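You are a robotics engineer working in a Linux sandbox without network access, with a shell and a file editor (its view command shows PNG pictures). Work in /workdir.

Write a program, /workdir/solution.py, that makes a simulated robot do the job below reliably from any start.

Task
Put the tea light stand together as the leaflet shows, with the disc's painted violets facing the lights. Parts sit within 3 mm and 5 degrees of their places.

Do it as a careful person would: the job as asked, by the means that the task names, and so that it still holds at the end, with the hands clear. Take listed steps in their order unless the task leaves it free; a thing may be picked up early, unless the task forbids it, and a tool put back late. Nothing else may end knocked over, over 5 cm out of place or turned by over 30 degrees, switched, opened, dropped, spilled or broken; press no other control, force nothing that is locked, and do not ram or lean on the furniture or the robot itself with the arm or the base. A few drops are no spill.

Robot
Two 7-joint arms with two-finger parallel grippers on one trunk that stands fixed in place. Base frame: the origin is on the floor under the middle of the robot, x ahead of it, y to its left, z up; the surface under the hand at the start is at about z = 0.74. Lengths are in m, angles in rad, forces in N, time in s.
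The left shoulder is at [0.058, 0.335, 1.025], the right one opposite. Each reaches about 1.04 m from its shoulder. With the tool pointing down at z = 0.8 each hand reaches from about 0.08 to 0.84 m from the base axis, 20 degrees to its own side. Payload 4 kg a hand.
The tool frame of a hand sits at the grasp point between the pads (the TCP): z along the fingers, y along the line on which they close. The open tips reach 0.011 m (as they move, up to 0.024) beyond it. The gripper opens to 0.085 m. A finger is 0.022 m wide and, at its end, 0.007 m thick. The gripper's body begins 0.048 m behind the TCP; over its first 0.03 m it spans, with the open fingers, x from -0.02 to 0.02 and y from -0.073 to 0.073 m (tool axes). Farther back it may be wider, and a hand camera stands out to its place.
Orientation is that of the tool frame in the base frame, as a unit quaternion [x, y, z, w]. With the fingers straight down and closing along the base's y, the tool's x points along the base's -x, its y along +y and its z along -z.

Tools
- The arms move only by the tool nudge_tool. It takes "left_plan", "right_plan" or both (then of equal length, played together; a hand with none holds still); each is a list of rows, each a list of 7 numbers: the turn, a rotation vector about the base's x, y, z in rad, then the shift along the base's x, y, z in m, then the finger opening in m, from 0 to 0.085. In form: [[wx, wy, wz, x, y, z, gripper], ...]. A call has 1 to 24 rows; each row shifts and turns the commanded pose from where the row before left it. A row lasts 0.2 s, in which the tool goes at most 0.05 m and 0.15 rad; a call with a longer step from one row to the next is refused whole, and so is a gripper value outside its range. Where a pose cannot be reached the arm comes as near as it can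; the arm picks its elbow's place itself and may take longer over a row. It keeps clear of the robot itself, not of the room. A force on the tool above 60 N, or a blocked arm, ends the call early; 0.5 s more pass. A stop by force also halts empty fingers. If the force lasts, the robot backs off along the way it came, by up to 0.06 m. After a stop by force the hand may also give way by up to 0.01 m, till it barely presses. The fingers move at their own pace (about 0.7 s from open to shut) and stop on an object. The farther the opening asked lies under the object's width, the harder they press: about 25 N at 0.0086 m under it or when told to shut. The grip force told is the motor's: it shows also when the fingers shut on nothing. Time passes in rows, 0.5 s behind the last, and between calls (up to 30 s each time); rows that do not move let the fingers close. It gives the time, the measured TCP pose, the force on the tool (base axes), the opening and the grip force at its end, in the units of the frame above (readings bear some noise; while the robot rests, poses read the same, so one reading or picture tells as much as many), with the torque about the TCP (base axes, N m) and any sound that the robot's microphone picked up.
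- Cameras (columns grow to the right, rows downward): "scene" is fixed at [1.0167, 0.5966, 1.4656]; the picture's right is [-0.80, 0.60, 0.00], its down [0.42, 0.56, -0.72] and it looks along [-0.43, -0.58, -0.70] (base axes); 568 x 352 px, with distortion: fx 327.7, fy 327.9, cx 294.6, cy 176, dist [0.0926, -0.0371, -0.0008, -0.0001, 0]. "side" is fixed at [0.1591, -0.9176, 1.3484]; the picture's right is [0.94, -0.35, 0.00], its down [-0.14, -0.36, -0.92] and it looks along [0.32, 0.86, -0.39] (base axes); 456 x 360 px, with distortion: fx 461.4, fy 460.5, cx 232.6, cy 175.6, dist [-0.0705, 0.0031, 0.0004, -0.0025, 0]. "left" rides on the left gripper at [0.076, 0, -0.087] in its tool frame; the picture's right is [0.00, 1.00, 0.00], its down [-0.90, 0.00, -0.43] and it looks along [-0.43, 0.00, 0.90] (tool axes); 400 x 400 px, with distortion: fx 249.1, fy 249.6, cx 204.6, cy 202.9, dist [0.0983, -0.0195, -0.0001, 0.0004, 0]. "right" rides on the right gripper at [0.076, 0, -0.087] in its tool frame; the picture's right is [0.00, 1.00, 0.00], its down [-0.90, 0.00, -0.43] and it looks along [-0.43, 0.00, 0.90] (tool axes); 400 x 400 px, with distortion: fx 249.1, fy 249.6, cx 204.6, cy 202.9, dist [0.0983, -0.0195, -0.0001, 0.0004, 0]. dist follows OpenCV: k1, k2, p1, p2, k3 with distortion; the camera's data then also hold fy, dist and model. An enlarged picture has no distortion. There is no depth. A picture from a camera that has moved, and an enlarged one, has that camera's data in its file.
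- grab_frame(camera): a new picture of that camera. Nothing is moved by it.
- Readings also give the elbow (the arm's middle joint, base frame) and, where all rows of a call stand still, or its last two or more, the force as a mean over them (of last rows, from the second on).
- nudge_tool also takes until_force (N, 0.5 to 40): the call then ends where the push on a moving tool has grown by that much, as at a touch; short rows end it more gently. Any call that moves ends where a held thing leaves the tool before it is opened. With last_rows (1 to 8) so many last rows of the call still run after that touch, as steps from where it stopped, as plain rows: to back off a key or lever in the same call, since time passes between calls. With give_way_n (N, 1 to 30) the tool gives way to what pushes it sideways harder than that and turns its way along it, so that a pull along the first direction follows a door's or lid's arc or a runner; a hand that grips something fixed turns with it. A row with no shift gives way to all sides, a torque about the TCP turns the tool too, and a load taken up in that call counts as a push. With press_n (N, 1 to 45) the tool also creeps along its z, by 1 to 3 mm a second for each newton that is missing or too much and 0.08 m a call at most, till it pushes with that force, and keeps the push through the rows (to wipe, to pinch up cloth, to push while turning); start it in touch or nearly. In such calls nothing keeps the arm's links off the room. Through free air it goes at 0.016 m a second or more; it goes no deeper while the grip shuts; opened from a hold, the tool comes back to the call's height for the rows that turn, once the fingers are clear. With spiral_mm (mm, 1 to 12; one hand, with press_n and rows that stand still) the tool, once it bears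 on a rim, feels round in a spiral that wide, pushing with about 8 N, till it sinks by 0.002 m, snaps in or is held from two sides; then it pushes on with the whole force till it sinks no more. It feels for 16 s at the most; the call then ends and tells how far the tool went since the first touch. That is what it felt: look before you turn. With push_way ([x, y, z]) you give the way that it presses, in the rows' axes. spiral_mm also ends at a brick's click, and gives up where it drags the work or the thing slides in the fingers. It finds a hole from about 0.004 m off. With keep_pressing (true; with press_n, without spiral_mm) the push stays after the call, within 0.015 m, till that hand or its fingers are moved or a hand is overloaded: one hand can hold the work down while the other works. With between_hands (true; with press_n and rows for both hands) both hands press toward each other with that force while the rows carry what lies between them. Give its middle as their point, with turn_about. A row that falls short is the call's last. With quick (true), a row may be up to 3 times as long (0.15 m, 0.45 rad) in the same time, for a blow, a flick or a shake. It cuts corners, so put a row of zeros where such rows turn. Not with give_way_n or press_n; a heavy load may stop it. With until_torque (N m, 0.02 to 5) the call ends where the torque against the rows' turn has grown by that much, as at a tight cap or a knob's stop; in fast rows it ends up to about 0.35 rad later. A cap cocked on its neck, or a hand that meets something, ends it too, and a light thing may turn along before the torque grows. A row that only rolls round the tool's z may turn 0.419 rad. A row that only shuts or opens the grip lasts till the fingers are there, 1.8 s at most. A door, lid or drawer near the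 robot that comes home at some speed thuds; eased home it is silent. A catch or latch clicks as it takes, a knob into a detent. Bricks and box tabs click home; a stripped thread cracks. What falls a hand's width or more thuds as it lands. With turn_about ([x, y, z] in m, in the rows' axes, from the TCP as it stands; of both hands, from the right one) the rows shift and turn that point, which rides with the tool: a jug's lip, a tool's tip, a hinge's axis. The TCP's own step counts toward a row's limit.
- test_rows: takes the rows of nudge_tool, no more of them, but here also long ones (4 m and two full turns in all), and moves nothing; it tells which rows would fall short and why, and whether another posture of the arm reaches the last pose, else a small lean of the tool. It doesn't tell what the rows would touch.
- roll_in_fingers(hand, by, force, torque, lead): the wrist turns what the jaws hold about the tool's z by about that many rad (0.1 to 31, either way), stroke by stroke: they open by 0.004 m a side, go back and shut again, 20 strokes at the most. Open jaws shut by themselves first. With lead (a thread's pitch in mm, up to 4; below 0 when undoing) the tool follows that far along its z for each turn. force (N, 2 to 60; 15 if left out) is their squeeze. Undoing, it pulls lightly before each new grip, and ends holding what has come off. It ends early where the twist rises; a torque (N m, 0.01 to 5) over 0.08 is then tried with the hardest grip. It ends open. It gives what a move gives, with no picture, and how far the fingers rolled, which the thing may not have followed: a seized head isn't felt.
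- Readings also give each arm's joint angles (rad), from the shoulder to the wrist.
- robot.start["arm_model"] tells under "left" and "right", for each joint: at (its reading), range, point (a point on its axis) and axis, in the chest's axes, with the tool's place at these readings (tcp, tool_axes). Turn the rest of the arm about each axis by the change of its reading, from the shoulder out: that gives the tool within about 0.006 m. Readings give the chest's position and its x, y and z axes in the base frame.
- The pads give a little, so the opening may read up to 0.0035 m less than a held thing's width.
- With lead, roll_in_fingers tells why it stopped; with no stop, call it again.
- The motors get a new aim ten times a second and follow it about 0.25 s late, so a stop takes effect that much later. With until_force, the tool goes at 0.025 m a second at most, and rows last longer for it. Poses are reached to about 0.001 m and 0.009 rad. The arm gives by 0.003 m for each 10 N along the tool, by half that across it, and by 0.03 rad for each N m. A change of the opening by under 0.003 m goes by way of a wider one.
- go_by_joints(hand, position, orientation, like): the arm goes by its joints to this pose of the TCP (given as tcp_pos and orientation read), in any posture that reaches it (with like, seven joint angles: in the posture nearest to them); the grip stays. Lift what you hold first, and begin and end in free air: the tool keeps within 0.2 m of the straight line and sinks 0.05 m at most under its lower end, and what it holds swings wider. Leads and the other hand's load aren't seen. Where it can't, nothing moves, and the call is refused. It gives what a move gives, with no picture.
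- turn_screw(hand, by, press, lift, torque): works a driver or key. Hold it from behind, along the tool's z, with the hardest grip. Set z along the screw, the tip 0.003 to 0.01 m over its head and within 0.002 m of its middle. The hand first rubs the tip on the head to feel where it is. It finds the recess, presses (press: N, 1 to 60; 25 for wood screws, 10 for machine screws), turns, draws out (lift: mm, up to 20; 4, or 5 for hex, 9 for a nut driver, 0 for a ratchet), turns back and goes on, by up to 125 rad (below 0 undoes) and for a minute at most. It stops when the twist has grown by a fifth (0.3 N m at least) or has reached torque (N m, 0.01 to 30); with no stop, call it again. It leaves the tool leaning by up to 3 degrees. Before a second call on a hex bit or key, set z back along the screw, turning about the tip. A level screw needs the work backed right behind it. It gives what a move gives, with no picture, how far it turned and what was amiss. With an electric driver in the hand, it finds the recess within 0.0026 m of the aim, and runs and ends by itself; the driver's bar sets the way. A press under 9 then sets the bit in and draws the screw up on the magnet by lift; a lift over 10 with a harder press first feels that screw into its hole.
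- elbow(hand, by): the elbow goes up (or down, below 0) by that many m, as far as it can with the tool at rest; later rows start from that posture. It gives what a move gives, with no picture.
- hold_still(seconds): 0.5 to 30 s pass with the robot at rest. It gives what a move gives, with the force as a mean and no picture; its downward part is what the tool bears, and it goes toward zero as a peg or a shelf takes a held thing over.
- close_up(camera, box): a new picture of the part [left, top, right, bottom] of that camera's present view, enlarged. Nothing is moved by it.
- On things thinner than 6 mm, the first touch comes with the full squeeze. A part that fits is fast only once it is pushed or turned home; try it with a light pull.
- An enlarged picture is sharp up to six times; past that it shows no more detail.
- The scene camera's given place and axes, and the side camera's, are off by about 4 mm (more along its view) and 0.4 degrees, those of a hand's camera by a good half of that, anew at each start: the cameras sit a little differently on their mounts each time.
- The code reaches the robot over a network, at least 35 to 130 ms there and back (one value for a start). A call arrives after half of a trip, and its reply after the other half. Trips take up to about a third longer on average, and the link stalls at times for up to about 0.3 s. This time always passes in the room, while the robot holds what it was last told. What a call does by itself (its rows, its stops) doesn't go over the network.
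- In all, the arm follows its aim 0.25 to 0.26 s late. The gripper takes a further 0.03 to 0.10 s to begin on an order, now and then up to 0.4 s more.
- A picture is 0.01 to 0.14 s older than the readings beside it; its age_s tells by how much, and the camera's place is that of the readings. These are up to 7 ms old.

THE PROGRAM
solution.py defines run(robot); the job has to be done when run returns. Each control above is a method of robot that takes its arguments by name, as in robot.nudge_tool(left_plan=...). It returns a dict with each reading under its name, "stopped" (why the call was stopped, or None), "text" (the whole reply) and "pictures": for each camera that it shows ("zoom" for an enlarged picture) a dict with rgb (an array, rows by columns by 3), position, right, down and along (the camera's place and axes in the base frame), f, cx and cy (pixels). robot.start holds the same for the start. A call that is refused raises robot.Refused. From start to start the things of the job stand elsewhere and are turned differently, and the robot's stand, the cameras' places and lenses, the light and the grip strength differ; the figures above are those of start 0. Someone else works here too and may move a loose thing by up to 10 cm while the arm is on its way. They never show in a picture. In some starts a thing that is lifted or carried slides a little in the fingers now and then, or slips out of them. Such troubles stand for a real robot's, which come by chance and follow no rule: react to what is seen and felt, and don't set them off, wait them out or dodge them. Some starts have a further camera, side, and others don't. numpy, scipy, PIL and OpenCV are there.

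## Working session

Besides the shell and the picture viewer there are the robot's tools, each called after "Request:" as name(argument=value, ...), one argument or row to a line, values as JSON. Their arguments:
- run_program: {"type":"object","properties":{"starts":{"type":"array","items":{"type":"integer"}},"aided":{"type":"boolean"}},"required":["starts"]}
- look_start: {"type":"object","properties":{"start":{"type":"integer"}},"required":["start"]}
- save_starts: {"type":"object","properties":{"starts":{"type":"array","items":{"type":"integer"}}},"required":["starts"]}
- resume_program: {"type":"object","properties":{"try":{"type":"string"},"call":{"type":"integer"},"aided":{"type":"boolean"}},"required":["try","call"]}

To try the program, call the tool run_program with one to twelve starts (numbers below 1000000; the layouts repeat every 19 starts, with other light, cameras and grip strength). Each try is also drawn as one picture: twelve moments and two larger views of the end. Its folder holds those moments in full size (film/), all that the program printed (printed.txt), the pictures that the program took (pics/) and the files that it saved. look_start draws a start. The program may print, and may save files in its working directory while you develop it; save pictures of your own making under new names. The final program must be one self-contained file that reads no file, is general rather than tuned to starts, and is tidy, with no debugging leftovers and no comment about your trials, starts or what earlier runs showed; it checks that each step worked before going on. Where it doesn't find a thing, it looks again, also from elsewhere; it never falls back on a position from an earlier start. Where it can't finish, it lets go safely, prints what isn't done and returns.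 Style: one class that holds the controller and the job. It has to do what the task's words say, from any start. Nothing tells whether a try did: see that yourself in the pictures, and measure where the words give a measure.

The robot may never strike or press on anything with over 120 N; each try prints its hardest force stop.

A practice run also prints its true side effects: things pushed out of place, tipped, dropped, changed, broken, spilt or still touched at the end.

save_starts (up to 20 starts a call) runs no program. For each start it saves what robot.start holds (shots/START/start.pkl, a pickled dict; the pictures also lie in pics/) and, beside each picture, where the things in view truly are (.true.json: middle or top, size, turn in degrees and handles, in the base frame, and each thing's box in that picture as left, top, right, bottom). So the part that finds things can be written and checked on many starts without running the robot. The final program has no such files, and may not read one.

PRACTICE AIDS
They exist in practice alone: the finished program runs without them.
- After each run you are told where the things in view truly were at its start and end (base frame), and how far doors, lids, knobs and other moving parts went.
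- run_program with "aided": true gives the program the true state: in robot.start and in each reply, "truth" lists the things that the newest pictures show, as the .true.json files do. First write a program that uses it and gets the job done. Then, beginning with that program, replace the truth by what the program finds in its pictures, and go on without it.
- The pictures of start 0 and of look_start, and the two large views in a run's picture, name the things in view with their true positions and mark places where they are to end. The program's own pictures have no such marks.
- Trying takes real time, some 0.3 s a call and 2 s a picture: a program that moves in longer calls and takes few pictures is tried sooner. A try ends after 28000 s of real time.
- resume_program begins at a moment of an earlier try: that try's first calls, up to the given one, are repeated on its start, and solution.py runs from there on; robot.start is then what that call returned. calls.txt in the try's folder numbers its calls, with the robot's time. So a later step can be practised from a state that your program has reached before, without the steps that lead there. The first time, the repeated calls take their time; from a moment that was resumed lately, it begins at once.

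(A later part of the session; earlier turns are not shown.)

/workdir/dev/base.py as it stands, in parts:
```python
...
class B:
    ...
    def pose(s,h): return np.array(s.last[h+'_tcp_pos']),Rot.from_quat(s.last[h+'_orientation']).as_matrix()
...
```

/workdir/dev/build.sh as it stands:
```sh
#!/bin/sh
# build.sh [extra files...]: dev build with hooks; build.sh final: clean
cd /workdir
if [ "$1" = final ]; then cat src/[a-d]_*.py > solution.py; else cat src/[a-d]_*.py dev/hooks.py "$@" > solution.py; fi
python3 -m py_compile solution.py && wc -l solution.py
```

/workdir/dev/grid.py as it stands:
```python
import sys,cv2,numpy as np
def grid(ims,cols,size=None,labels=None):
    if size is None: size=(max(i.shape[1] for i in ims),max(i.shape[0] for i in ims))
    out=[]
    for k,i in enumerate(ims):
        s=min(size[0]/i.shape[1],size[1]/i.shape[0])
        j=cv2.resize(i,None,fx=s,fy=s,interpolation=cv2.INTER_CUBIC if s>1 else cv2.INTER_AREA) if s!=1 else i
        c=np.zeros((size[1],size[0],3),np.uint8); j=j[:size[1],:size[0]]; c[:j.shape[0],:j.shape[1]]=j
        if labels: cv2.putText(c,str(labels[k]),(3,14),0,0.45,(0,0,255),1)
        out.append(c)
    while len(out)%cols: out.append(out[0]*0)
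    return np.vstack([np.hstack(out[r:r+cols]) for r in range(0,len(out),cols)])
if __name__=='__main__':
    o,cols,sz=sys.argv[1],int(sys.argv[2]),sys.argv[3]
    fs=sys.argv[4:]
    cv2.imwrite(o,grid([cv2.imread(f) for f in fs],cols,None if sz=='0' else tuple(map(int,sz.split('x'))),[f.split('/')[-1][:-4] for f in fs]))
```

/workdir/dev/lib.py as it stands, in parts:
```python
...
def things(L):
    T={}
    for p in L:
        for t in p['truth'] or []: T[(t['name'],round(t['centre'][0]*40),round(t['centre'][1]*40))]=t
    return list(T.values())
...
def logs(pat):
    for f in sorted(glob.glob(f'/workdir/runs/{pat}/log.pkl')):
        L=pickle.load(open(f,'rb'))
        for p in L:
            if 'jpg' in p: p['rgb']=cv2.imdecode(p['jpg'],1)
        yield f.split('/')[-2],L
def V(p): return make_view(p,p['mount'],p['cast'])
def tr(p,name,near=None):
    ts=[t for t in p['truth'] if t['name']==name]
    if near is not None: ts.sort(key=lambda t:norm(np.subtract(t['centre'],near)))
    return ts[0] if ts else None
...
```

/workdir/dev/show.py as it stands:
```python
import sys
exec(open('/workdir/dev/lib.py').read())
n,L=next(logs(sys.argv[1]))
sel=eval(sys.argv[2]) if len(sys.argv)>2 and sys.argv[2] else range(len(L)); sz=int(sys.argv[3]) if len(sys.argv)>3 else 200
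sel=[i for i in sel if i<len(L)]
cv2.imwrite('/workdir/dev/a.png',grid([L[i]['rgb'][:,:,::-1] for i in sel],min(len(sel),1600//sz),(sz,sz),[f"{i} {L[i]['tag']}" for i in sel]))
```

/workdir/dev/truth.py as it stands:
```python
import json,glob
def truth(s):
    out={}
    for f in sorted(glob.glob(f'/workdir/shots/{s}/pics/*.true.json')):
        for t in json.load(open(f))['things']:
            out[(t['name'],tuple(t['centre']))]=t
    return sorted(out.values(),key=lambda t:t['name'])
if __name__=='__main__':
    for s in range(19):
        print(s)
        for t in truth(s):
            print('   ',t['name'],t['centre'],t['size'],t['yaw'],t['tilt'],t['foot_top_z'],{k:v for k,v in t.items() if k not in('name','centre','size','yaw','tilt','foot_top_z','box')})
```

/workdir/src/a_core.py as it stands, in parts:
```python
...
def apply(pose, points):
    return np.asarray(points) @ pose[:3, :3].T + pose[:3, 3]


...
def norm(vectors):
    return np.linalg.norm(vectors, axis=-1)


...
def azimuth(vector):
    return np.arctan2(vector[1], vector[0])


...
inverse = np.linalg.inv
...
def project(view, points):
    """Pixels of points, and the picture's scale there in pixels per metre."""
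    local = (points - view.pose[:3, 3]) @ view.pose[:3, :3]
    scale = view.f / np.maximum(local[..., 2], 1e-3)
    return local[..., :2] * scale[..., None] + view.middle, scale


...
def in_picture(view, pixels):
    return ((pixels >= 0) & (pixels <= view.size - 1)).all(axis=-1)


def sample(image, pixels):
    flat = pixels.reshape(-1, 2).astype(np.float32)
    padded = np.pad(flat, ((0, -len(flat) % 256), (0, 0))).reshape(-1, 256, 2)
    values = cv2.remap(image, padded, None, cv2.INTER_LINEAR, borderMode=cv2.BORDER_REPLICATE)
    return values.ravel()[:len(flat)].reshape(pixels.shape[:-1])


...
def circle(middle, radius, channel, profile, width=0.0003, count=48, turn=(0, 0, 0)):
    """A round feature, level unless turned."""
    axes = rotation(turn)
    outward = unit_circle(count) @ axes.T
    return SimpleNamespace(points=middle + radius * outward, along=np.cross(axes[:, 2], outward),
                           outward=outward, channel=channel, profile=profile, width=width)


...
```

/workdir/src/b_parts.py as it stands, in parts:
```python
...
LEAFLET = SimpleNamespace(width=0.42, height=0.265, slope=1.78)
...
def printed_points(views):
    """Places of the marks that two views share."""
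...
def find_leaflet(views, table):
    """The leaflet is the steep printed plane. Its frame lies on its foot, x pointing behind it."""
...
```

View /workdir/dev/a.png

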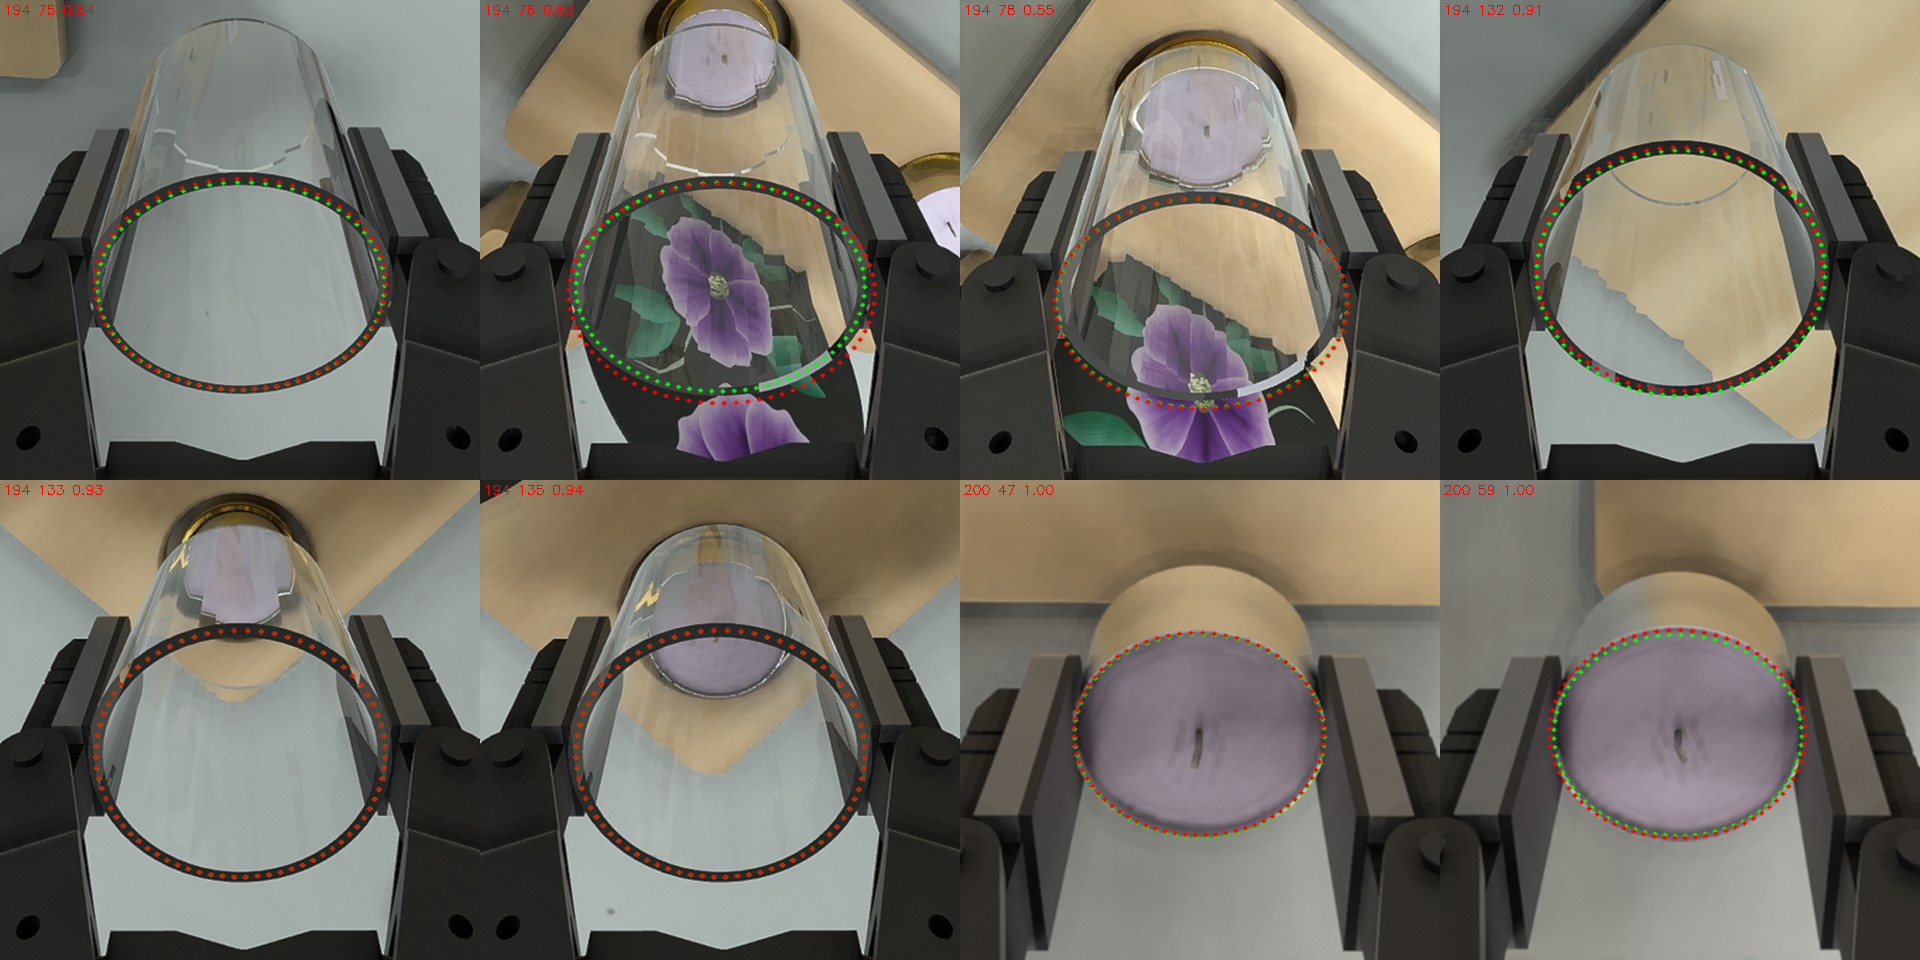

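```bash
cd /workdir && cat > dev/t27.py <<'EOF'
import sys
exec(open('/workdir/dev/lib.py').read())
for n,L in logs(sys.argv[1]):
    last=None; s=''
    for i,p in enumerate(L):
        t=p['truth'] and tr(p,'tea light stand')
        if t:
            c=np.array(t['centre'][:2])
            if last is not None and norm(c-last)>0.0013: s+=f" #{i} {p['tag']} {1e3*(c-last)};"
            if last is None or norm(c-last)>0.0013: last=c
    print(n,s)
EOF
python3 dev/t27.py '01[45]*'; grep -v travel runs/015_start203/trace.txt | sed -n 10,75p | cut -c1-250
```

```text
014_start1 
014_start2 
014_start5 
014_start9 
015_start190 
015_start194 
015_start196 
015_start197 
015_start200 
015_start202 
015_start203  #39 examine [-5. -2.]; #45 examine [-3. -1.];
015_start205  #81 examine [-1. -1.];
  49.4 # 28 l    loose_rounds  (v v v v v v) chimney arr(410, 630) -> (<[443.4  75.5 805.1] y0.0 t[0.  0.9]> <[480.6 -60.8 806.8] y0.0 t[0.4 0.1]>) 1.9s
  49.4 # 28 l  fetch 
  49.4 # 28 l    next_pair  -> (disc<[581.3 413.2 810.2] y98.2 t[ 0.5 -3.1]> disc<[ 0. 40. 41.] y0.0 t[0. 0.]>) 0.0s
  49.4 # 28 l    route  disc<[581.3 413.2 810.2] y98.2 t[ 0.5 -3.1]> disc<[ 0. 40. 41.] y0.0 t[0. 0.]> -> (left None) 0.0s
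  71.4 # 30 l    fit_stand_and_aim (v v) <[529.  237.8 770.3] y-159.4 t[-0. -0.]> 0.0040 -> (<[529. 238. 770.] y-159.5 t[-0. -0.]> <[ 0.3  0.  -0. ] y-0.0 t[ 0.  -0.1]> 0.9304) 0.3s
  79.7 # 32 l    measure_disc (v v) <[581.3 413.2 810.2] y98.2 t[ 0.5 -3.1]> -> <[581.4 412.9 809.6] y-82.1 t[ 0.4 -2.6]> 0.0s
  79.7 # 32 l    take_hold  disc <[581.4 412.9 809.6] y-82.1 t[ 0.4 -2.6]> <[580.1 412.7 837. ] y97.9 t[ 0.4 -2.6]>
  87.3 # 32 l      creep  (<[577.8 412.3 888.9] y97.9 t[ 0.4 -2.6]> <[580.1 412.7 837. ] y97.9 t[ 0.4 -2.6]>) 0.0050 4 -> False <[579.5 413.  837.6] y97.7 t[ 0.7 -2.3]> w 0.03 F [0.7, -0.4, -0.6] in  TRUE  disc [0.58, 0.413, 0.81] t93
  88.8 # 32 l      grip  0.0000 -> None <[580.  412.4 838. ] y97.7 t[ 0.3 -2.7]> w 0.0012 F [-0.3, -0.8, 0.9] in  TRUE  disc [0.58, 0.413, 0.81] t93
  88.8 # 32 l    take_hold -> None <[580.  412.4 838. ] y97.7 t[ 0.3 -2.7]> w 0.0012 F [-0.3, -0.8, 0.9] in <[-0.   0.  27.4] y180.0 t[-0.  0.]> TRUE  disc [0.58, 0.413, 0.81] t93
  90.4 # 34 l    measure_load  -> None <[578.4 412.  867.7] y97.8 t[ 0.3 -2.6]> w 0.0012 F [-0.3, -0.1, -1.0] in <[ 0.6  0.  27.5] y180.0 t[-0.  0.]> TRUE  disc [0.578, 0.413, 0.84] t93
  90.4 # 34 l  deliver 
  90.4 # 34 l    insert  disc<[ 0. 40. 41.] y0.0 t[0. 0.]>
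  90.4 # 34 l      hover  <[543.  200.5 811. ] y-159.5 t[-0. -0.]>
  94.6 # 36 l        measure_load  -> None <[542.7 199.6 894.5] y20.8 t[ 0.3 -0.3]> w 0.0012 F [0.0, -0.1, -0.5] in <[ 0.5  0.  34.1] y180.0 t[-0.  0.]> TRUE  disc [0.542, 0.2, 0.86] t90
  94.6 # 36 l      hover -> <[543.  200.5 811. ] y-159.5 t[-0. -0.]> <[542.7 199.6 894.5] y20.8 t[ 0.3 -0.3]> w 0.0012 F [0.0, -0.1, -0.5] in <[ 0.5  0.  34.1] y180.0 t[-0.  0.]> TRUE  disc [0.542, 0.2, 0.86] t90
  94.6 # 37 l      fit_stand (v) <[529. 238. 770.] y-159.5 t[-0. -0.]> -> (<[528.6 238.3 770. ] y-159.5 t[-0. -0.]> [0.98]) 0.2s
  98.6 # 37 l      creep  (<[542.3 200.5 884.1] y20.5 t[-0. -0.]> <[542.3 200.5 874.1] y20.5 t[-0. -0.]> <[542.3 200.5 868.1] y20.5 t[-0. -0.]>) 0.0050 4 -> False <[541.9 200.9 867.3] y20.3 t[-0.   0.1]> w 0.0012 F [-0.7, 0.8, 0.5] in <[ 0.5  0.  34.
 102.8 # 37 l      creep  (<[542.3 200.5 839.1] y20.5 t[-0. -0.]>) 0.0013 4 -> True <[543.1 200.7 848.1] y20.3 t[-0.   0.1]> w 0.0012 F [-1.0, 0.4, 0.5] in <[ 0.5  0.  34.1] y180.0 t[-0.  0.]> TRUE  disc [0.542, 0.2, 0.811] t90
 102.8 # 39 l      measure_load  -> None <[543.2 200.  848.4] y20.3 t[-0.  0.]> w 0.0012 F [-1.0, 0.4, 0.5] in <[ 9.6  0.  31. ] y180.0 t[-0.  0.]> TRUE  disc [0.542, 0.2, 0.811] t90
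 102.8 # 39 l      lower  <[542.8 200.6 811. ] y-159.5 t[-0. -0.]> -> 0.0064 <[543.2 200.  848.4] y20.3 t[-0.  0.]> w 0.0012 F [-1.0, 0.4, 0.5] in <[ 9.6  0.  31. ] y180.0 t[-0.  0.]> TRUE  disc [0.542, 0.2, 0.811] t90
 102.8 # 39 l      let_go  <[542.8 200.6 811. ] y-159.5 t[-0. -0.]>
 105.8 # 39 l        hold_plumb  <[542.8 200.6 811. ] y-159.5 t[-0. -0.]> 0.8489 -> None <[534.3 197.1 850.1] y20.6 t[-0.1  0.1]> w 0.0012 F [3.2, 0.9, 3.3] in <[ 9.6  0.  31. ] y180.0 t[-0.  0.]> TRUE  disc [0.533, 0.198, 0.813] t90
 107.6 # 39 l        grip  0.0300 -> None <[534.3 197.  850.2] y20.5 t[0.1 0. ]> w 0.0299 F [-0.3, -0.4, 0.2] in  TRUE  disc [0.538, 0.195, 0.811] t86
 109.4 # 39 l      let_go -> None <[532.4 197.2 917.8] y20.9 t[-0.  0.]> w 0.0299 F [0.8, 1.1, 0.1] in  TRUE  disc [0.538, 0.195, 0.811] t86
 109.4 # 39 l  check  disc<[ 0. 40. 41.] y0.0 t[0. 0.]>
 118.4 # 43 l    fit_stand_and_aim (v v) <[529. 238. 770.] y-159.5 t[-0. -0.]> 0.0000 -> (<[524.7 236.3 769.8] y-160.1 t[-0. -0.]> <[-0. -0.  0.] y-0.0 t[-0.  0.]> 0.9463) 0.3s
 118.4 # 43 l    measure_disc (v v) <[543.  200.5 811. ] y-159.5 t[-0. -0.]> -> <[539.2 195.1 810.4] y-160.1 t[3.5 1.3]> 0.0s
 118.4 # 43 l    take_hold  disc <[538.4 198.7 810.8] y-160.1 t[-0. -0.]> <[538.4 198.7 838.2] y19.9 t[-0. -0.]>
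 128.4 # 43 l      creep  (<[538.4 198.7 890.2] y19.9 t[-0. -0.]> <[538.4 198.7 838.2] y19.9 t[-0. -0.]>) 0.0050 4 -> False <[539.1 198.3 837.1] y19.9 t[0.2 0. ]> w 0.0305 F [0.0, 0.8, -0.5] in  TRUE  disc [0.538, 0.195, 0.811] t86
 130.5 # 43 l      grip  0.0000 -> None <[539.4 198.3 838.2] y19.9 t[-0.2  0.3]> w 0.001 F [-0.3, 0.6, 3.1] in  TRUE  disc [0.537, 0.198, 0.811] t90
 130.5 # 43 l    take_hold -> None <[539.4 198.3 838.2] y19.9 t[-0.2  0.3]> w 0.001 F [-0.3, 0.6, 3.1] in <[ 0.  -0.  27.4] y180.0 t[-0.  0.]> TRUE  disc [0.537, 0.198, 0.811] t90
 130.5 # 45 l    measure_load  -> None <[539.1 198.2 838.6] y19.9 t[-0.1  0.4]> w 0.001 F [-0.3, 0.6, 3.1] in <[ 8.7  0.  22. ] y180.0 t[-0.  0.]> TRUE  disc [0.537, 0.198, 0.811] t90
 130.5 # 45 l    let_go  <[538.4 198.7 810.8] y-160.1 t[-0. -0.]>
 133.6 # 45 l      hold_plumb  <[538.4 198.7 810.8] y-160.1 t[-0. -0.]> 0.8391 -> None <[531.2 196.  839.9] y20.0 t[-0.  -0.2]> w 0.001 F [2.2, 1.1, 4.6] in <[ 8.7  0.  22. ] y180.0 t[-0.  0.]> TRUE  disc [0.53, 0.196, 0.812] t90
 135.4 # 45 l      grip  0.0300 -> None <[531.2 196.  840. ] y19.9 t[-0.  -0.2]> w 0.0299 F [-0.6, -0.4, 0.1] in  TRUE  disc [0.531, 0.196, 0.811] t90
 137.2 # 45 l    let_go -> None <[528.5 194.1 908.3] y19.9 t[0.3 0.1]> w 0.0299 F [0.2, -0.6, 0.3] in  TRUE  disc [0.531, 0.196, 0.811] t90
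 137.2 # 45 l  check  disc<[ 0. 40. 41.] y0.0 t[0. 0.]>
 145.8 # 49 l    fit_stand_and_aim (v v) <[524.7 236.3 769.8] y-160.1 t[-0. -0.]> 0.0000 -> (<[521.1 234.5 769.7] y-160.7 t[-0. -0.]> <[-0. -0.  0.] y-0.0 t[-0.  0.]> 0.9317) 0.3s
 145.8 # 49 l    measure_disc (v v) <[538.4 198.7 810.8] y-160.1 t[-0. -0.]> -> <[532.3 195.4 810.6] y-160.2 t[0.4 0.1]> 0.0s
 145.8 # 49 l  fetch 
 145.8 # 49 l    next_pair  -> (tea light<[613.3   2.2 771.6] y-0.0 t[-0.7  3. ]> tea light<[-56. -20.  10.] y0.0 t[0. 0.]>) 0.1s
 145.8 # 49 l    route  tea light<[613.3   2.2 771.6] y-0.0 t[-0.7  3. ]> tea light<[-56. -20.  10.] y0.0 t[0. 0.]> -> (left None) 0.0s
 156.0 # 51 l    measure_round (v v) tea light <[613.3   2.2 771.6] y-0.0 t[-0.7  3. ]> -> <[614.5   2.9 771.5] y-0.0 t[ 0. -0.]> 0.0s
 156.0 # 51 l    take_hold  tea light <[614.5   2.9 771.5] y-0.0 t[ 0. -0.]> <[614.5   2.9 784.3] y-79.2 t[ 0. -0.]>
 165.2 # 52 l      creep  (<[614.5   2.9 802.1] y-79.2 t[ 0. -0.]> <[614.5   2.9 784.3] y-79.2 t[ 0. -0.]>) 0.0050 4 -> False <[615.6   4.8 784.1] y-79.5 t[0.2 0. ]> w 0.0582 F [-0.6, -0.3, 0.9] in  TRUE light [0.613, 0.003, 0.76] t0
 166.7 # 53 l      grip  0.0000 -> None <[615.4   3.9 784.6] y-79.5 t[0.2 0. ]> w 0.0375 F [0.0, 0.5, 0.4] in  TRUE light [0.614, 0.003, 0.76] t0
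 166.7 # 53 l    take_hold -> None <[615.4   3.9 784.6] y-79.5 t[0.2 0. ]> w 0.0375 F [0.0, 0.5, 0.4] in <[ 0.  -0.  12.8] y-79.2 t[ 0. -0.]> TRUE light [0.614, 0.003, 0.76] t0
 168.3 # 54 l    fit_held_round v tea light <[615.2   3.4 814.6] y-79.5 t[ 0.1 -0.1]> <[615.2   3.5 801.8] y-0.3 t[ 0.1 -0.1]> -> (<[615.5   1.9 801.7] y-0.3 t[ 0.1 -0.1]> 1.0000) 0.0s
 168.3 # 54 l    measure_load  -> None <[615.2   3.4 814.6] y-79.5 t[ 0.1 -0.1]> w 0.0375 F [0.0, 0.1, 0.0] in <[ 1.6 -0.  12.9] y-79.2 t[0. 0.]> TRUE light [0.614, 0.002, 0.79] t0
 168.3 # 54 l  deliver 
 168.3 # 54 l    insert  tea light<[-56. -20.  10.] y0.0 t[0. 0.]>
 168.3 # 54 l      hover  <[567.3 271.9 779.7] y-160.7 t[-0. -0.]>
 172.5 # 55 l        fit_held_round v tea light <[567.3 272.7 842.8] y-66.0 t[-0.2  0.1]> <[568.  271.2 829.9] y13.2 t[-0.2  0.1]> -> (<[568.  271.2 829.9] y13.2 t[-0.2  0.1]> 1.0000) 0.0s
 172.5 # 55 l        measure_load  -> None <[567.3 272.7 842.8] y-66.0 t[-0.2  0.1]> w 0.0375 F [-0.1, -0.6, 0.4] in <[ 1.6 -0.  12.9] y-79.2 t[0. 0.]> TRUE light [0.566, 0.272, 0.818] t0
 172.5 # 55 l      hover -> <[567.3 271.9 779.7] y13.1 t[-0. -0.]> <[567.3 272.7 842.8] y-66.0 t[-0.2  0.1]> w 0.0375 F [-0.1, -0.6, 0.4] in <[ 1.6 -0.  12.9] y-79.2 t[0. 0.]> TRUE light [0.566, 0.272, 0.818] t0
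 172.5 # 56 l      fit_stand (v) <[521.1 234.5 769.7] y-160.7 t[-0. -0.]> -> (<[521.  234.4 769.7] y-160.8 t[-0. -0.]> [0.91]) 0.2s
 176.4 # 56 l      creep  (<[566.6 273.3 824.6] y-66.2 t[0. 0.]> <[566.6 273.3 814.6] y-66.2 t[0. 0.]> <[566.6 273.3 808.6] y-66.2 t[0. 0.]>) 0.0050 4 -> False <[566.1 273.7 808. ] y-66.1 t[0.  0.1]> w 0.0375 F [-0.5, -1.1, -0.2] in <[ 1.6 -0.  12.9]
 179.2 # 56 l      creep  (<[566.6 273.3 786.6] y-66.2 t[0. 0.]>) 0.0013 4 -> True <[567.1 273.2 798. ] y-66.1 t[-0.1  0. ]> w 0.0375 F [0.2, -0.5, 1.0] in <[ 1.6 -0.  12.9] y-79.2 t[0. 0.]> TRUE light [0.566, 0.273, 0.769] t1
 179.2 # 57 l      fit_held_round v tea light <[566.9 273.8 797.9] y-66.1 t[-0.1  0.1]> <[567.5 272.4 785.1] y13.1 t[-0.1  0.1]> -> (<[567.7 272.  781.5] y13.1 t[-0.1  0. ]> 0.9216) 0.0s
 179.2 # 57 l      measure_load  -> None <[566.9 273.8 797.9] y-66.1 t[-0.1  0.1]> w 0.0375 F [0.2, -0.5, 1.0] in <[ 2.  -0.1 16.4] y-79.2 t[ 0.1 -0. ]> TRUE light [0.566, 0.273, 0.769] t1
 179.2 # 57 l      lower  <[567.3 271.8 779.7] y13.0 t[-0. -0.]> -> 0.0018 <[566.9 273.8 797.9] y-66.1 t[-0.1  0.1]> w 0.0375 F [0.2, -0.5, 1.0] in <[ 2.  -0.1 16.4] y-79.2 t[ 0.1 -0. ]> TRUE light [0.566, 0.273, 0.769] t1
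 179.2 # 57 l      let_go  <[567.3 271.8 779.7] y13.0 t[-0. -0.]>
 181.5 # 57 l        grip  0.0500 -> None <[566.5 273.8 798.5] y-66.1 t[-0.  0.]> w 0.0509 F [-0.2, 0.0, -0.1] in  TRUE light [0.566, 0.273, 0.769] t0
 182.9 # 57 l      let_go -> None <[565.8 273.4 830.6] y-66.1 t[-0.  0.]> w 0.0509 F [-0.2, 0.4, 0.9] in  TRUE light [0.566, 0.273, 0.769] t0
 182.9 # 57 l  check  tea light<[-56. -20.  10.] y0.0 t[0. 0.]>
```

```bash
cd /workdir && python3 dev/show.py 015_start203 '[32,33,34,35,37,38,43,44]' 400; cat > solution.py <<'EOF'
import numpy as np
def run(robot):
    def say(r): print(r.get('clock'), r.get('right_tcp_pos'), r['pictures']['zoom']['position'] if 'zoom' in r.get('pictures',{}) else list(r.get('pictures',{})))
    for rows in ([[0,0,0.1,0.02,-0.04,0,0.085]]*6+[[0,0,0,0,0,0,0.085]], [[0,0,0,0,0,-0.025,0.085]]*4+[[0,0,0,0,0,0,0.085]], [[0,0,-0.14,0,0.04,0,0.085]]*6+[[0,0,0,0,0,0,0.085]]):
        r=robot.nudge_tool(right_plan=rows); say(r)
        for i in range(3):
            r=robot.close_up(camera='right',box=[0,0,200,200]); say(r)
        for i in range(2):
            r=robot.hold_still(seconds=0.5); say(r)
        r=robot.close_up(camera='right',box=[0,0,200,200]); say(r)
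    print(list(r), r['text'])
    raise SystemExit
EOF
```

```text
(no output)
```

View /workdir/dev/a.png

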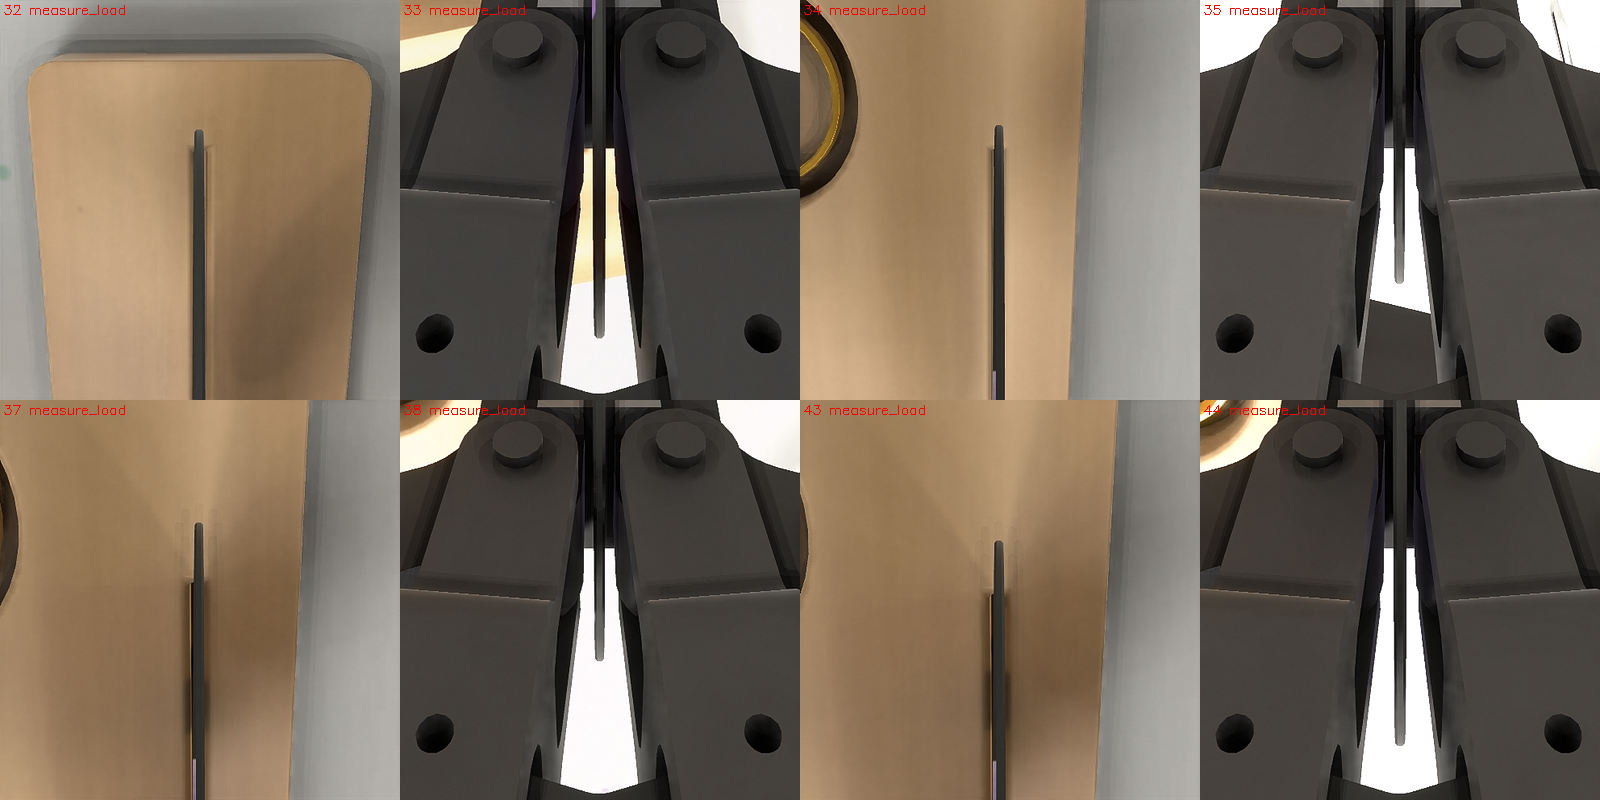

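Request:
run_program(
  starts=[7],
  aided=true,
)

```text
start 7: the program ran to its end; ended at 13 s after 21 calls; force stops 0; side effects: none; picture: runs/016_start7/film.png
truly, at the start (base frame, m): tea light stand middle [0.535, 0.119, 0.755], turned -66.0 degrees; finished violet disc middle [0.555, 0.315, 0.81], turned -90.0 degrees; tea light middle [0.461, -0.066, 0.755], turned -150.0 degrees; glass chimney middle [0.649, -0.227, 0.779], turned 165.0 degrees; tea light middle [0.566, -0.302, 0.751], turned 121.0 degrees; glass chimney middle [0.46, -0.183, 0.778], turned -168.0 degrees; tea light board middle [0.563, -0.15, 0.744], turned -90.0 degrees; violet disc holder middle [0.558, 0.315, 0.756], turned -90.0 degrees; tea light leaflet middle [0.791, 0.152, 0.873], turned -98.0 degrees
truly, at the end (base frame, m): tea light stand middle [0.535, 0.119, 0.755], turned -66.0 degrees; finished violet disc middle [0.555, 0.315, 0.81], turned -90.0 degrees; tea light middle [0.461, -0.066, 0.755], turned -150.0 degrees; glass chimney middle [0.649, -0.227, 0.779], turned 165.0 degrees; tea light middle [0.566, -0.302, 0.751], turned 121.0 degrees; glass chimney middle [0.46, -0.183, 0.778], turned -168.0 degrees; tea light board middle [0.563, -0.15, 0.744], turned -90.0 degrees; violet disc holder middle [0.558, 0.315, 0.756], turned -90.0 degrees; tea light leaflet middle [0.791, 0.152, 0.873], turned -98.0 degrees
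2.6 [0.5847, -0.447, 0.9985] []
None None [ 0.5173 -0.4835  1.086 ]
None None [ 0.5173 -0.4834  1.086 ]
None None [ 0.5174 -0.4834  1.086 ]
3.8 [0.5848, -0.4466, 0.9988] []
4.9 [0.5848, -0.4467, 0.9987] []
None None [ 0.5174 -0.4832  1.0862]
6.5 [0.5861, -0.4462, 0.8987] []
None None [ 0.5191 -0.4834  0.9866]
None None [ 0.5191 -0.4834  0.9866]
None None [ 0.5191 -0.4834  0.9866]
7.7 [0.5862, -0.4461, 0.8989] []
8.7 [0.5862, -0.4461, 0.8989] []
None None [ 0.5192 -0.4833  0.9867]
10.9 [0.586, -0.2057, 0.8995] []
None None [ 0.5139 -0.1804  0.9871]
None None [ 0.5139 -0.1805  0.9871]
None None [ 0.5139 -0.1805  0.9871]
12.1 [0.586, -0.2057, 0.8995] []
13.1 [0.586, -0.2057, 0.8996] []
None None [ 0.5139 -0.1805  0.9871]
['stopped', 'text', '2.11 times; it has an f, cx and cy of its own', 'truth', 'pictures'] 2.11 times; it has an f, cx and cy of its own
```

```bash
cd /workdir && dev/build.sh; sed -n '/156.0 # 51 l    take_hold/,+3p' runs/015_start203/trace.txt | cut -c1-250; grep -n -B3 -A6 "16[2-5]\.[0-9] " runs/015_start203/calls.txt | cut -c1-260 | head -30; cat > dev/t28.py <<'EOF'
exec(open('/workdir/dev/lib.py').read())
n,L=next(logs('015_start203'))
ims=[]
for i in (32,34,37,43):
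    p=L[i]; view=V(p); tool=p['tool']
    camera = apply(inverse(tool), view.pose[:3, 3]) * [1, 0, 1]
    angles=np.linspace(0.28, 0.0, 190); beside=np.linspace(0.0014, 0.004, 5)
    along = camera + 0.115 * np.column_stack([-np.sin(angles), 0 * angles, np.cos(angles)])
    grey = cv2.GaussianBlur(view.grey, (0, 0), 1.2)
    middle, *sides = (sample(grey, project(view, apply(tool, along[:, None] + np.outer(offsets, Y)))[0]) for offsets in ([0], beside, -beside))
    contrast = np.maximum((sides - middle).max(axis=2).min(axis=0), (middle - sides).max(axis=2).min(axis=0))
    print(i,contrast[::8], project(view,apply(tool,along[[0,-1]]))[0].ravel(), apply(inverse(tool), view.pose[:3, 3])*1e3)
EOF
python3 dev/t28.py
```

```text
1449 solution.py
 156.0 # 51 l    take_hold  tea light <[614.5   2.9 771.5] y-0.0 t[ 0. -0.]> <[614.5   2.9 784.3] y-79.2 t[ 0. -0.]>
 162.7 # 51 l      travel <[614.5   2.9 809.7] y-79.2 t[ 0. -0.]> miss 1.5 strain 0.00 twist -0.84 q [0.42, 1.03, -0.29, 0.98, 0.27, 1.17, 0.7]
 165.2 # 52 l      creep  (<[614.5   2.9 802.1] y-79.2 t[ 0. -0.]> <[614.5   2.9 784.3] y-79.2 t[ 0. -0.]>) 0.0050 4 -> False <[615.6   4.8 784.1] y-79.5 t[0.2 0. ]> w 0.0582 F [-0.6, -0.3, 0.9] in  TRUE light [0.613, 0.003, 0.76] t0
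 166.7 # 53 l      grip  0.0000 -> None <[615.4   3.9 784.6] y-79.5 t[0.2 0. ]> w 0.0375 F [0.0, 0.5, 0.4] in  TRUE light [0.614, 0.003, 0.76] t0
105-105 156.0 s nudge_tool
106-106 156.1 s close_up
107-107 161.3 s nudge_tool
108:108 162.7 s nudge_tool
109:109 162.8 s close_up
110:110 163.8 s nudge_tool
111:111 165.2 s nudge_tool
112:112 165.3 s close_up
113-113 166.7 s nudge_tool
114-114 168.3 s nudge_tool
115-115 168.4 s close_up
116-116 172.5 s nudge_tool
117-117 172.6 s close_up
118-118 172.8 s close_up
32 [ 0.65  0.64  0.64  0.64  0.62  0.62  0.62  0.61  0.6   0.57  0.55  0.5   0.42  0.23 -0.02 -0.02 -0.02 -0.01 -0.01 -0.    0.    0.01  0.    0.  ] [199.41 267.21 199.57   8.13] [ 75.11   0.08 -84.38]
34 [0.92 0.91 0.92 0.91 0.89 0.87 0.85 0.83 0.81 0.77 0.72 0.67 0.64 0.51 0.04 0.03 0.04 0.04 0.03 0.03 0.02 0.01 0.   0.01] [199.41 267.21 199.57   8.13] [ 75.11   0.08 -84.38]
37 [0.5  0.48 0.47 0.47 0.47 0.47 0.49 0.49 0.5  0.52 0.56 0.57 0.55 0.5  0.07 0.05 0.08 0.08 0.08 0.07 0.06 0.05 0.03 0.02] [199.41 267.21 199.57   8.13] [ 75.11   0.08 -84.38]
43 [0.46 0.46 0.47 0.49 0.5  0.49 0.5  0.49 0.53 0.56 0.55 0.52 0.29 0.05 0.07 0.07 0.07 0.06 0.07 0.05 0.04 0.02 0.01 0.01] [199.41 267.21 199.57   8.13] [ 75.11   0.08 -84.38]
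```

```bash
cd /workdir && cat dev/t19.py; cat > dev/t29.py <<'EOF'
import sys
exec(open('/workdir/dev/lib.py').read())
def surveys(L):
    S=[p for p in L if p['tag']=='sweep' and p['box'][1]<100]
    return [S[i:i+24] for i in range(0,len(S)-23,24)]
if __name__=='__main__':
  for n,L in logs(sys.argv[1]):
    T=[t for t in things(L) if 'leaflet' in t['name']]
    for S in surveys(L)[:3]:
        views=[V(p) for p in S]; lf=find_leaflet(views,.74)
        print(n,lf and (lf.pose[:2,3]*1e3,round(np.degrees(azimuth(lf.pose[:3,0])),1),round(lf.half_width,3)), T and (T[0]['centre'],T[0]['yaw'],T[0]['size']))
EOF
python3 dev/t29.py '015*'
```

```text
exec(open('/workdir/dev/lib.py').read())
from truth import truth
import time
class R: start={}
for s in range(19):
    T=truth(s); g=lambda n:[t for t in T if t['name']==n]
    j=Assembler(R); t=g('tea light stand')[0]; j.stand=frame([*t['centre'][:2],.77],np.radians(t['yaw'])*Z)
    t=g('finished violet disc')[0]; D=frame(t['centre'],np.radians(t['yaw'])*Z)@frame(turn=.05*X); j.holder=D
    j.loose=[SimpleNamespace(kind=DISC,pose=D)]
    b=np.array(g('tea light board')[0]['centre'])
    j.leaflet=SimpleNamespace(pose=frame([b[0]+.135,b[1]+.2,.74]),half_width=.22)
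    for kind,n in((LIGHT,'tea light'),(CHIMNEY,'glass chimney')):
        for t in g(n):
            d=(t['centre']-b)*[1,1,0]; d=d*(np.abs(d)==np.abs(d).max())
            j.loose.append(SimpleNamespace(kind=kind,pose=frame(t['centre'],azimuth(d)*Z)@frame(turn=np.radians(t['tilt'])*Y)@frame(kind.height/2*Z)))
    B=np.vstack([j.blocks()[1:],block(frame(b),(.085,.09),.75)])
    j.room=np.minimum(beside_and_above(np.insert(CELLS,2,0,axis=-1),B)[0].min(-1),np.maximum(CELLS[...,0]-(b[0]-.33),0))
    o=[]; t0=time.time()
    try:
        while j.open_seats():
            p,seat=j.next_pair(); h,spot=j.route(p,seat); j.hand=h
            goal=j.stand@seat.pose if spot is None else spot
            c,G=best_grasp(h,p.kind,p.pose,goal,j.blocks(p))
            sides=(0,1) if p.kind is DISC else (1,1)
            v=viewpoints(h,p.pose,p.kind.view_distance,j.blocks(),sides)
            ih=inverse(G)@p.pose
            txt=f"{p.kind.name[0]}:{h[0]} c{c:.1f} p{180-tiltdeg(ih):.0f} v{180-min(map(tiltdeg,v)):.0f}"
            if spot is None:
                viewpoints(h,j.stand,.16,j.blocks())
                seat.state='done'; j.loose=[q for q in j.loose if q is not p]
                v=viewpoints(h,goal,p.kind.view_distance,j.blocks(),sides); txt+=f"/{180-min(map(tiltdeg,v)):.0f}"
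            else: p.pose=spot; txt+=f' VIA{spot[:2,3]}'
            o.append(txt)
    except RuntimeError as e: o.append(repr(e))
    print(s,' | '.join(o),round(time.time()-t0,1))
015_start190 (array([850.65, 114.7 ]), np.float64(-1.1), np.float64(0.295)) ([0.95, 0.193, 0.873], -92.0, [0.42, 0.193, 0.265])
015_start190 (array([852.33, 162.69]), np.float64(-1.1), np.float64(0.252)) ([0.95, 0.193, 0.873], -92.0, [0.42, 0.193, 0.265])
015_start194 (array([749.3 ,  80.37]), np.float64(-2.3), np.float64(0.266)) ([0.851, 0.128, 0.873], -92.0, [0.42, 0.193, 0.265])
015_start194 (array([750.62,  87.12]), np.float64(-2.3), np.float64(0.258)) ([0.851, 0.128, 0.873], -92.0, [0.42, 0.193, 0.265])
015_start196 (array([802.28,  33.11]), np.float64(-5.2), np.float64(0.236)) ([0.901, 0.04, 0.873], -95.0, [0.42, 0.193, 0.265])
015_start196 (array([801.66,  48.14]), np.float64(-5.2), np.float64(0.223)) ([0.901, 0.04, 0.873], -95.0, [0.42, 0.193, 0.265])
015_start197 (array([686.9 , 112.03]), np.float64(-7.4), np.float64(0.27)) ([0.791, 0.152, 0.873], -98.0, [0.42, 0.193, 0.265])
015_start197 (array([688.61, 113.73]), np.float64(-7.4), np.float64(0.268)) ([0.791, 0.152, 0.873], -98.0, [0.42, 0.193, 0.265])
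015_start200 (array([847.87, 121.68]), np.float64(5.2), np.float64(0.262)) ([0.943, 0.179, 0.873], -84.0, [0.42, 0.193, 0.265])
015_start200 (array([850.5 , 121.11]), np.float64(6.3), np.float64(0.262)) ([0.943, 0.179, 0.873], -84.0, [0.42, 0.193, 0.265])
015_start202 (array([741.14, 113.48]), np.float64(-2.3), np.float64(0.299)) ([0.842, 0.194, 0.873], -93.0, [0.42, 0.193, 0.265])
015_start202 (array([741.17, 120.37]), np.float64(-2.3), np.float64(0.294)) ([0.842, 0.194, 0.873], -93.0, [0.42, 0.193, 0.265])
015_start202 (array([740.83,  91.71]), np.float64(-2.9), np.float64(0.321)) ([0.842, 0.194, 0.873], -93.0, [0.42, 0.193, 0.265])
015_start203 (array([726.7 , 103.76]), np.float64(-9.2), np.float64(0.311)) ([0.843, 0.198, 0.873], -98.0, [0.42, 0.193, 0.265])
015_start203 (array([731.64, 122.95]), np.float64(-9.2), np.float64(0.298)) ([0.843, 0.198, 0.873], -98.0, [0.42, 0.193, 0.265])
015_start203 (array([727.43,  97.41]), np.float64(-8.6), np.float64(0.317)) ([0.843, 0.198, 0.873], -98.0, [0.42, 0.193, 0.265])
015_start205 (array([800.57, 118.32]), np.float64(-2.3), np.float64(0.287)) ([0.902, 0.188, 0.873], -92.0, [0.42, 0.193, 0.265])
```

```bash
cd /workdir && cat > dev/t30.py <<'EOF'
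import sys
__name__='x'; exec(open('/workdir/dev/t29.py').read())
ims=[]
for n,L in logs(sys.argv[1]):
    T=[t for t in things(L) if 'leaflet' in t['name']]
    for S in surveys(L)[:1]:
        views=[V(p) for p in S]; lf=find_leaflet(views,.74)
        c=apply(inverse(lf.pose),T[0]['centre'])[1]
        h,a=np.meshgrid(np.arange(.15,0,-.001),np.arange(.4,-.4,-.001)+c,indexing='ij')
        P=apply(lf.pose,np.dstack([h/LEAFLET.slope,a,h]))
        acc=0;cnt=0
        for p,v in zip(S,views):
            px=project(v,P)[0]; m=in_picture(v,px)[...,None]
            acc=acc+m*cv2.remap(p['rgb'],px.astype(np.float32),None,1).astype(float); cnt=cnt+m
        im=np.uint8(acc/np.maximum(cnt,1))[:,:,::-1].copy()
        q=apply(inverse(lf.pose),printed_points(views)); q=q[(np.abs(q[:,0]-q[:,2]/LEAFLET.slope)<.004)&(q[:,2]>.01)]
        for x,y,z in q: cv2.circle(im,(int(400-(y-c)*1e3),int(150-z*1e3)),1,(0,0,255),-1)
        ims.append(im); print(n,len(q),np.sort(q[:,1]-c)[[0,1,2,-2]]*1e3)
cv2.imwrite('/workdir/dev/a.png',np.hstack([np.vstack(ims[:4]),np.vstack(ims[4:8])]))
EOF
python3 dev/t30.py '015*'
```

```text
015_start190 258 [-211.1  -204.81 -203.56   44.27]
015_start194 355 [-221.52 -205.74 -205.05  102.41]
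015_start196 582 [-205.31 -199.91 -196.16  168.44]
015_start197 535 [-203.66 -203.55 -203.38   97.29]
015_start200 221 [-207.72 -206.83 -204.36  109.75]
015_start202 317 [-219.06 -205.48 -205.08   36.5 ]
015_start203 322 [-221.08 -220.37 -218.57   -2.75]
015_start205 374 [-206.43 -206.43 -206.23   59.08]
```

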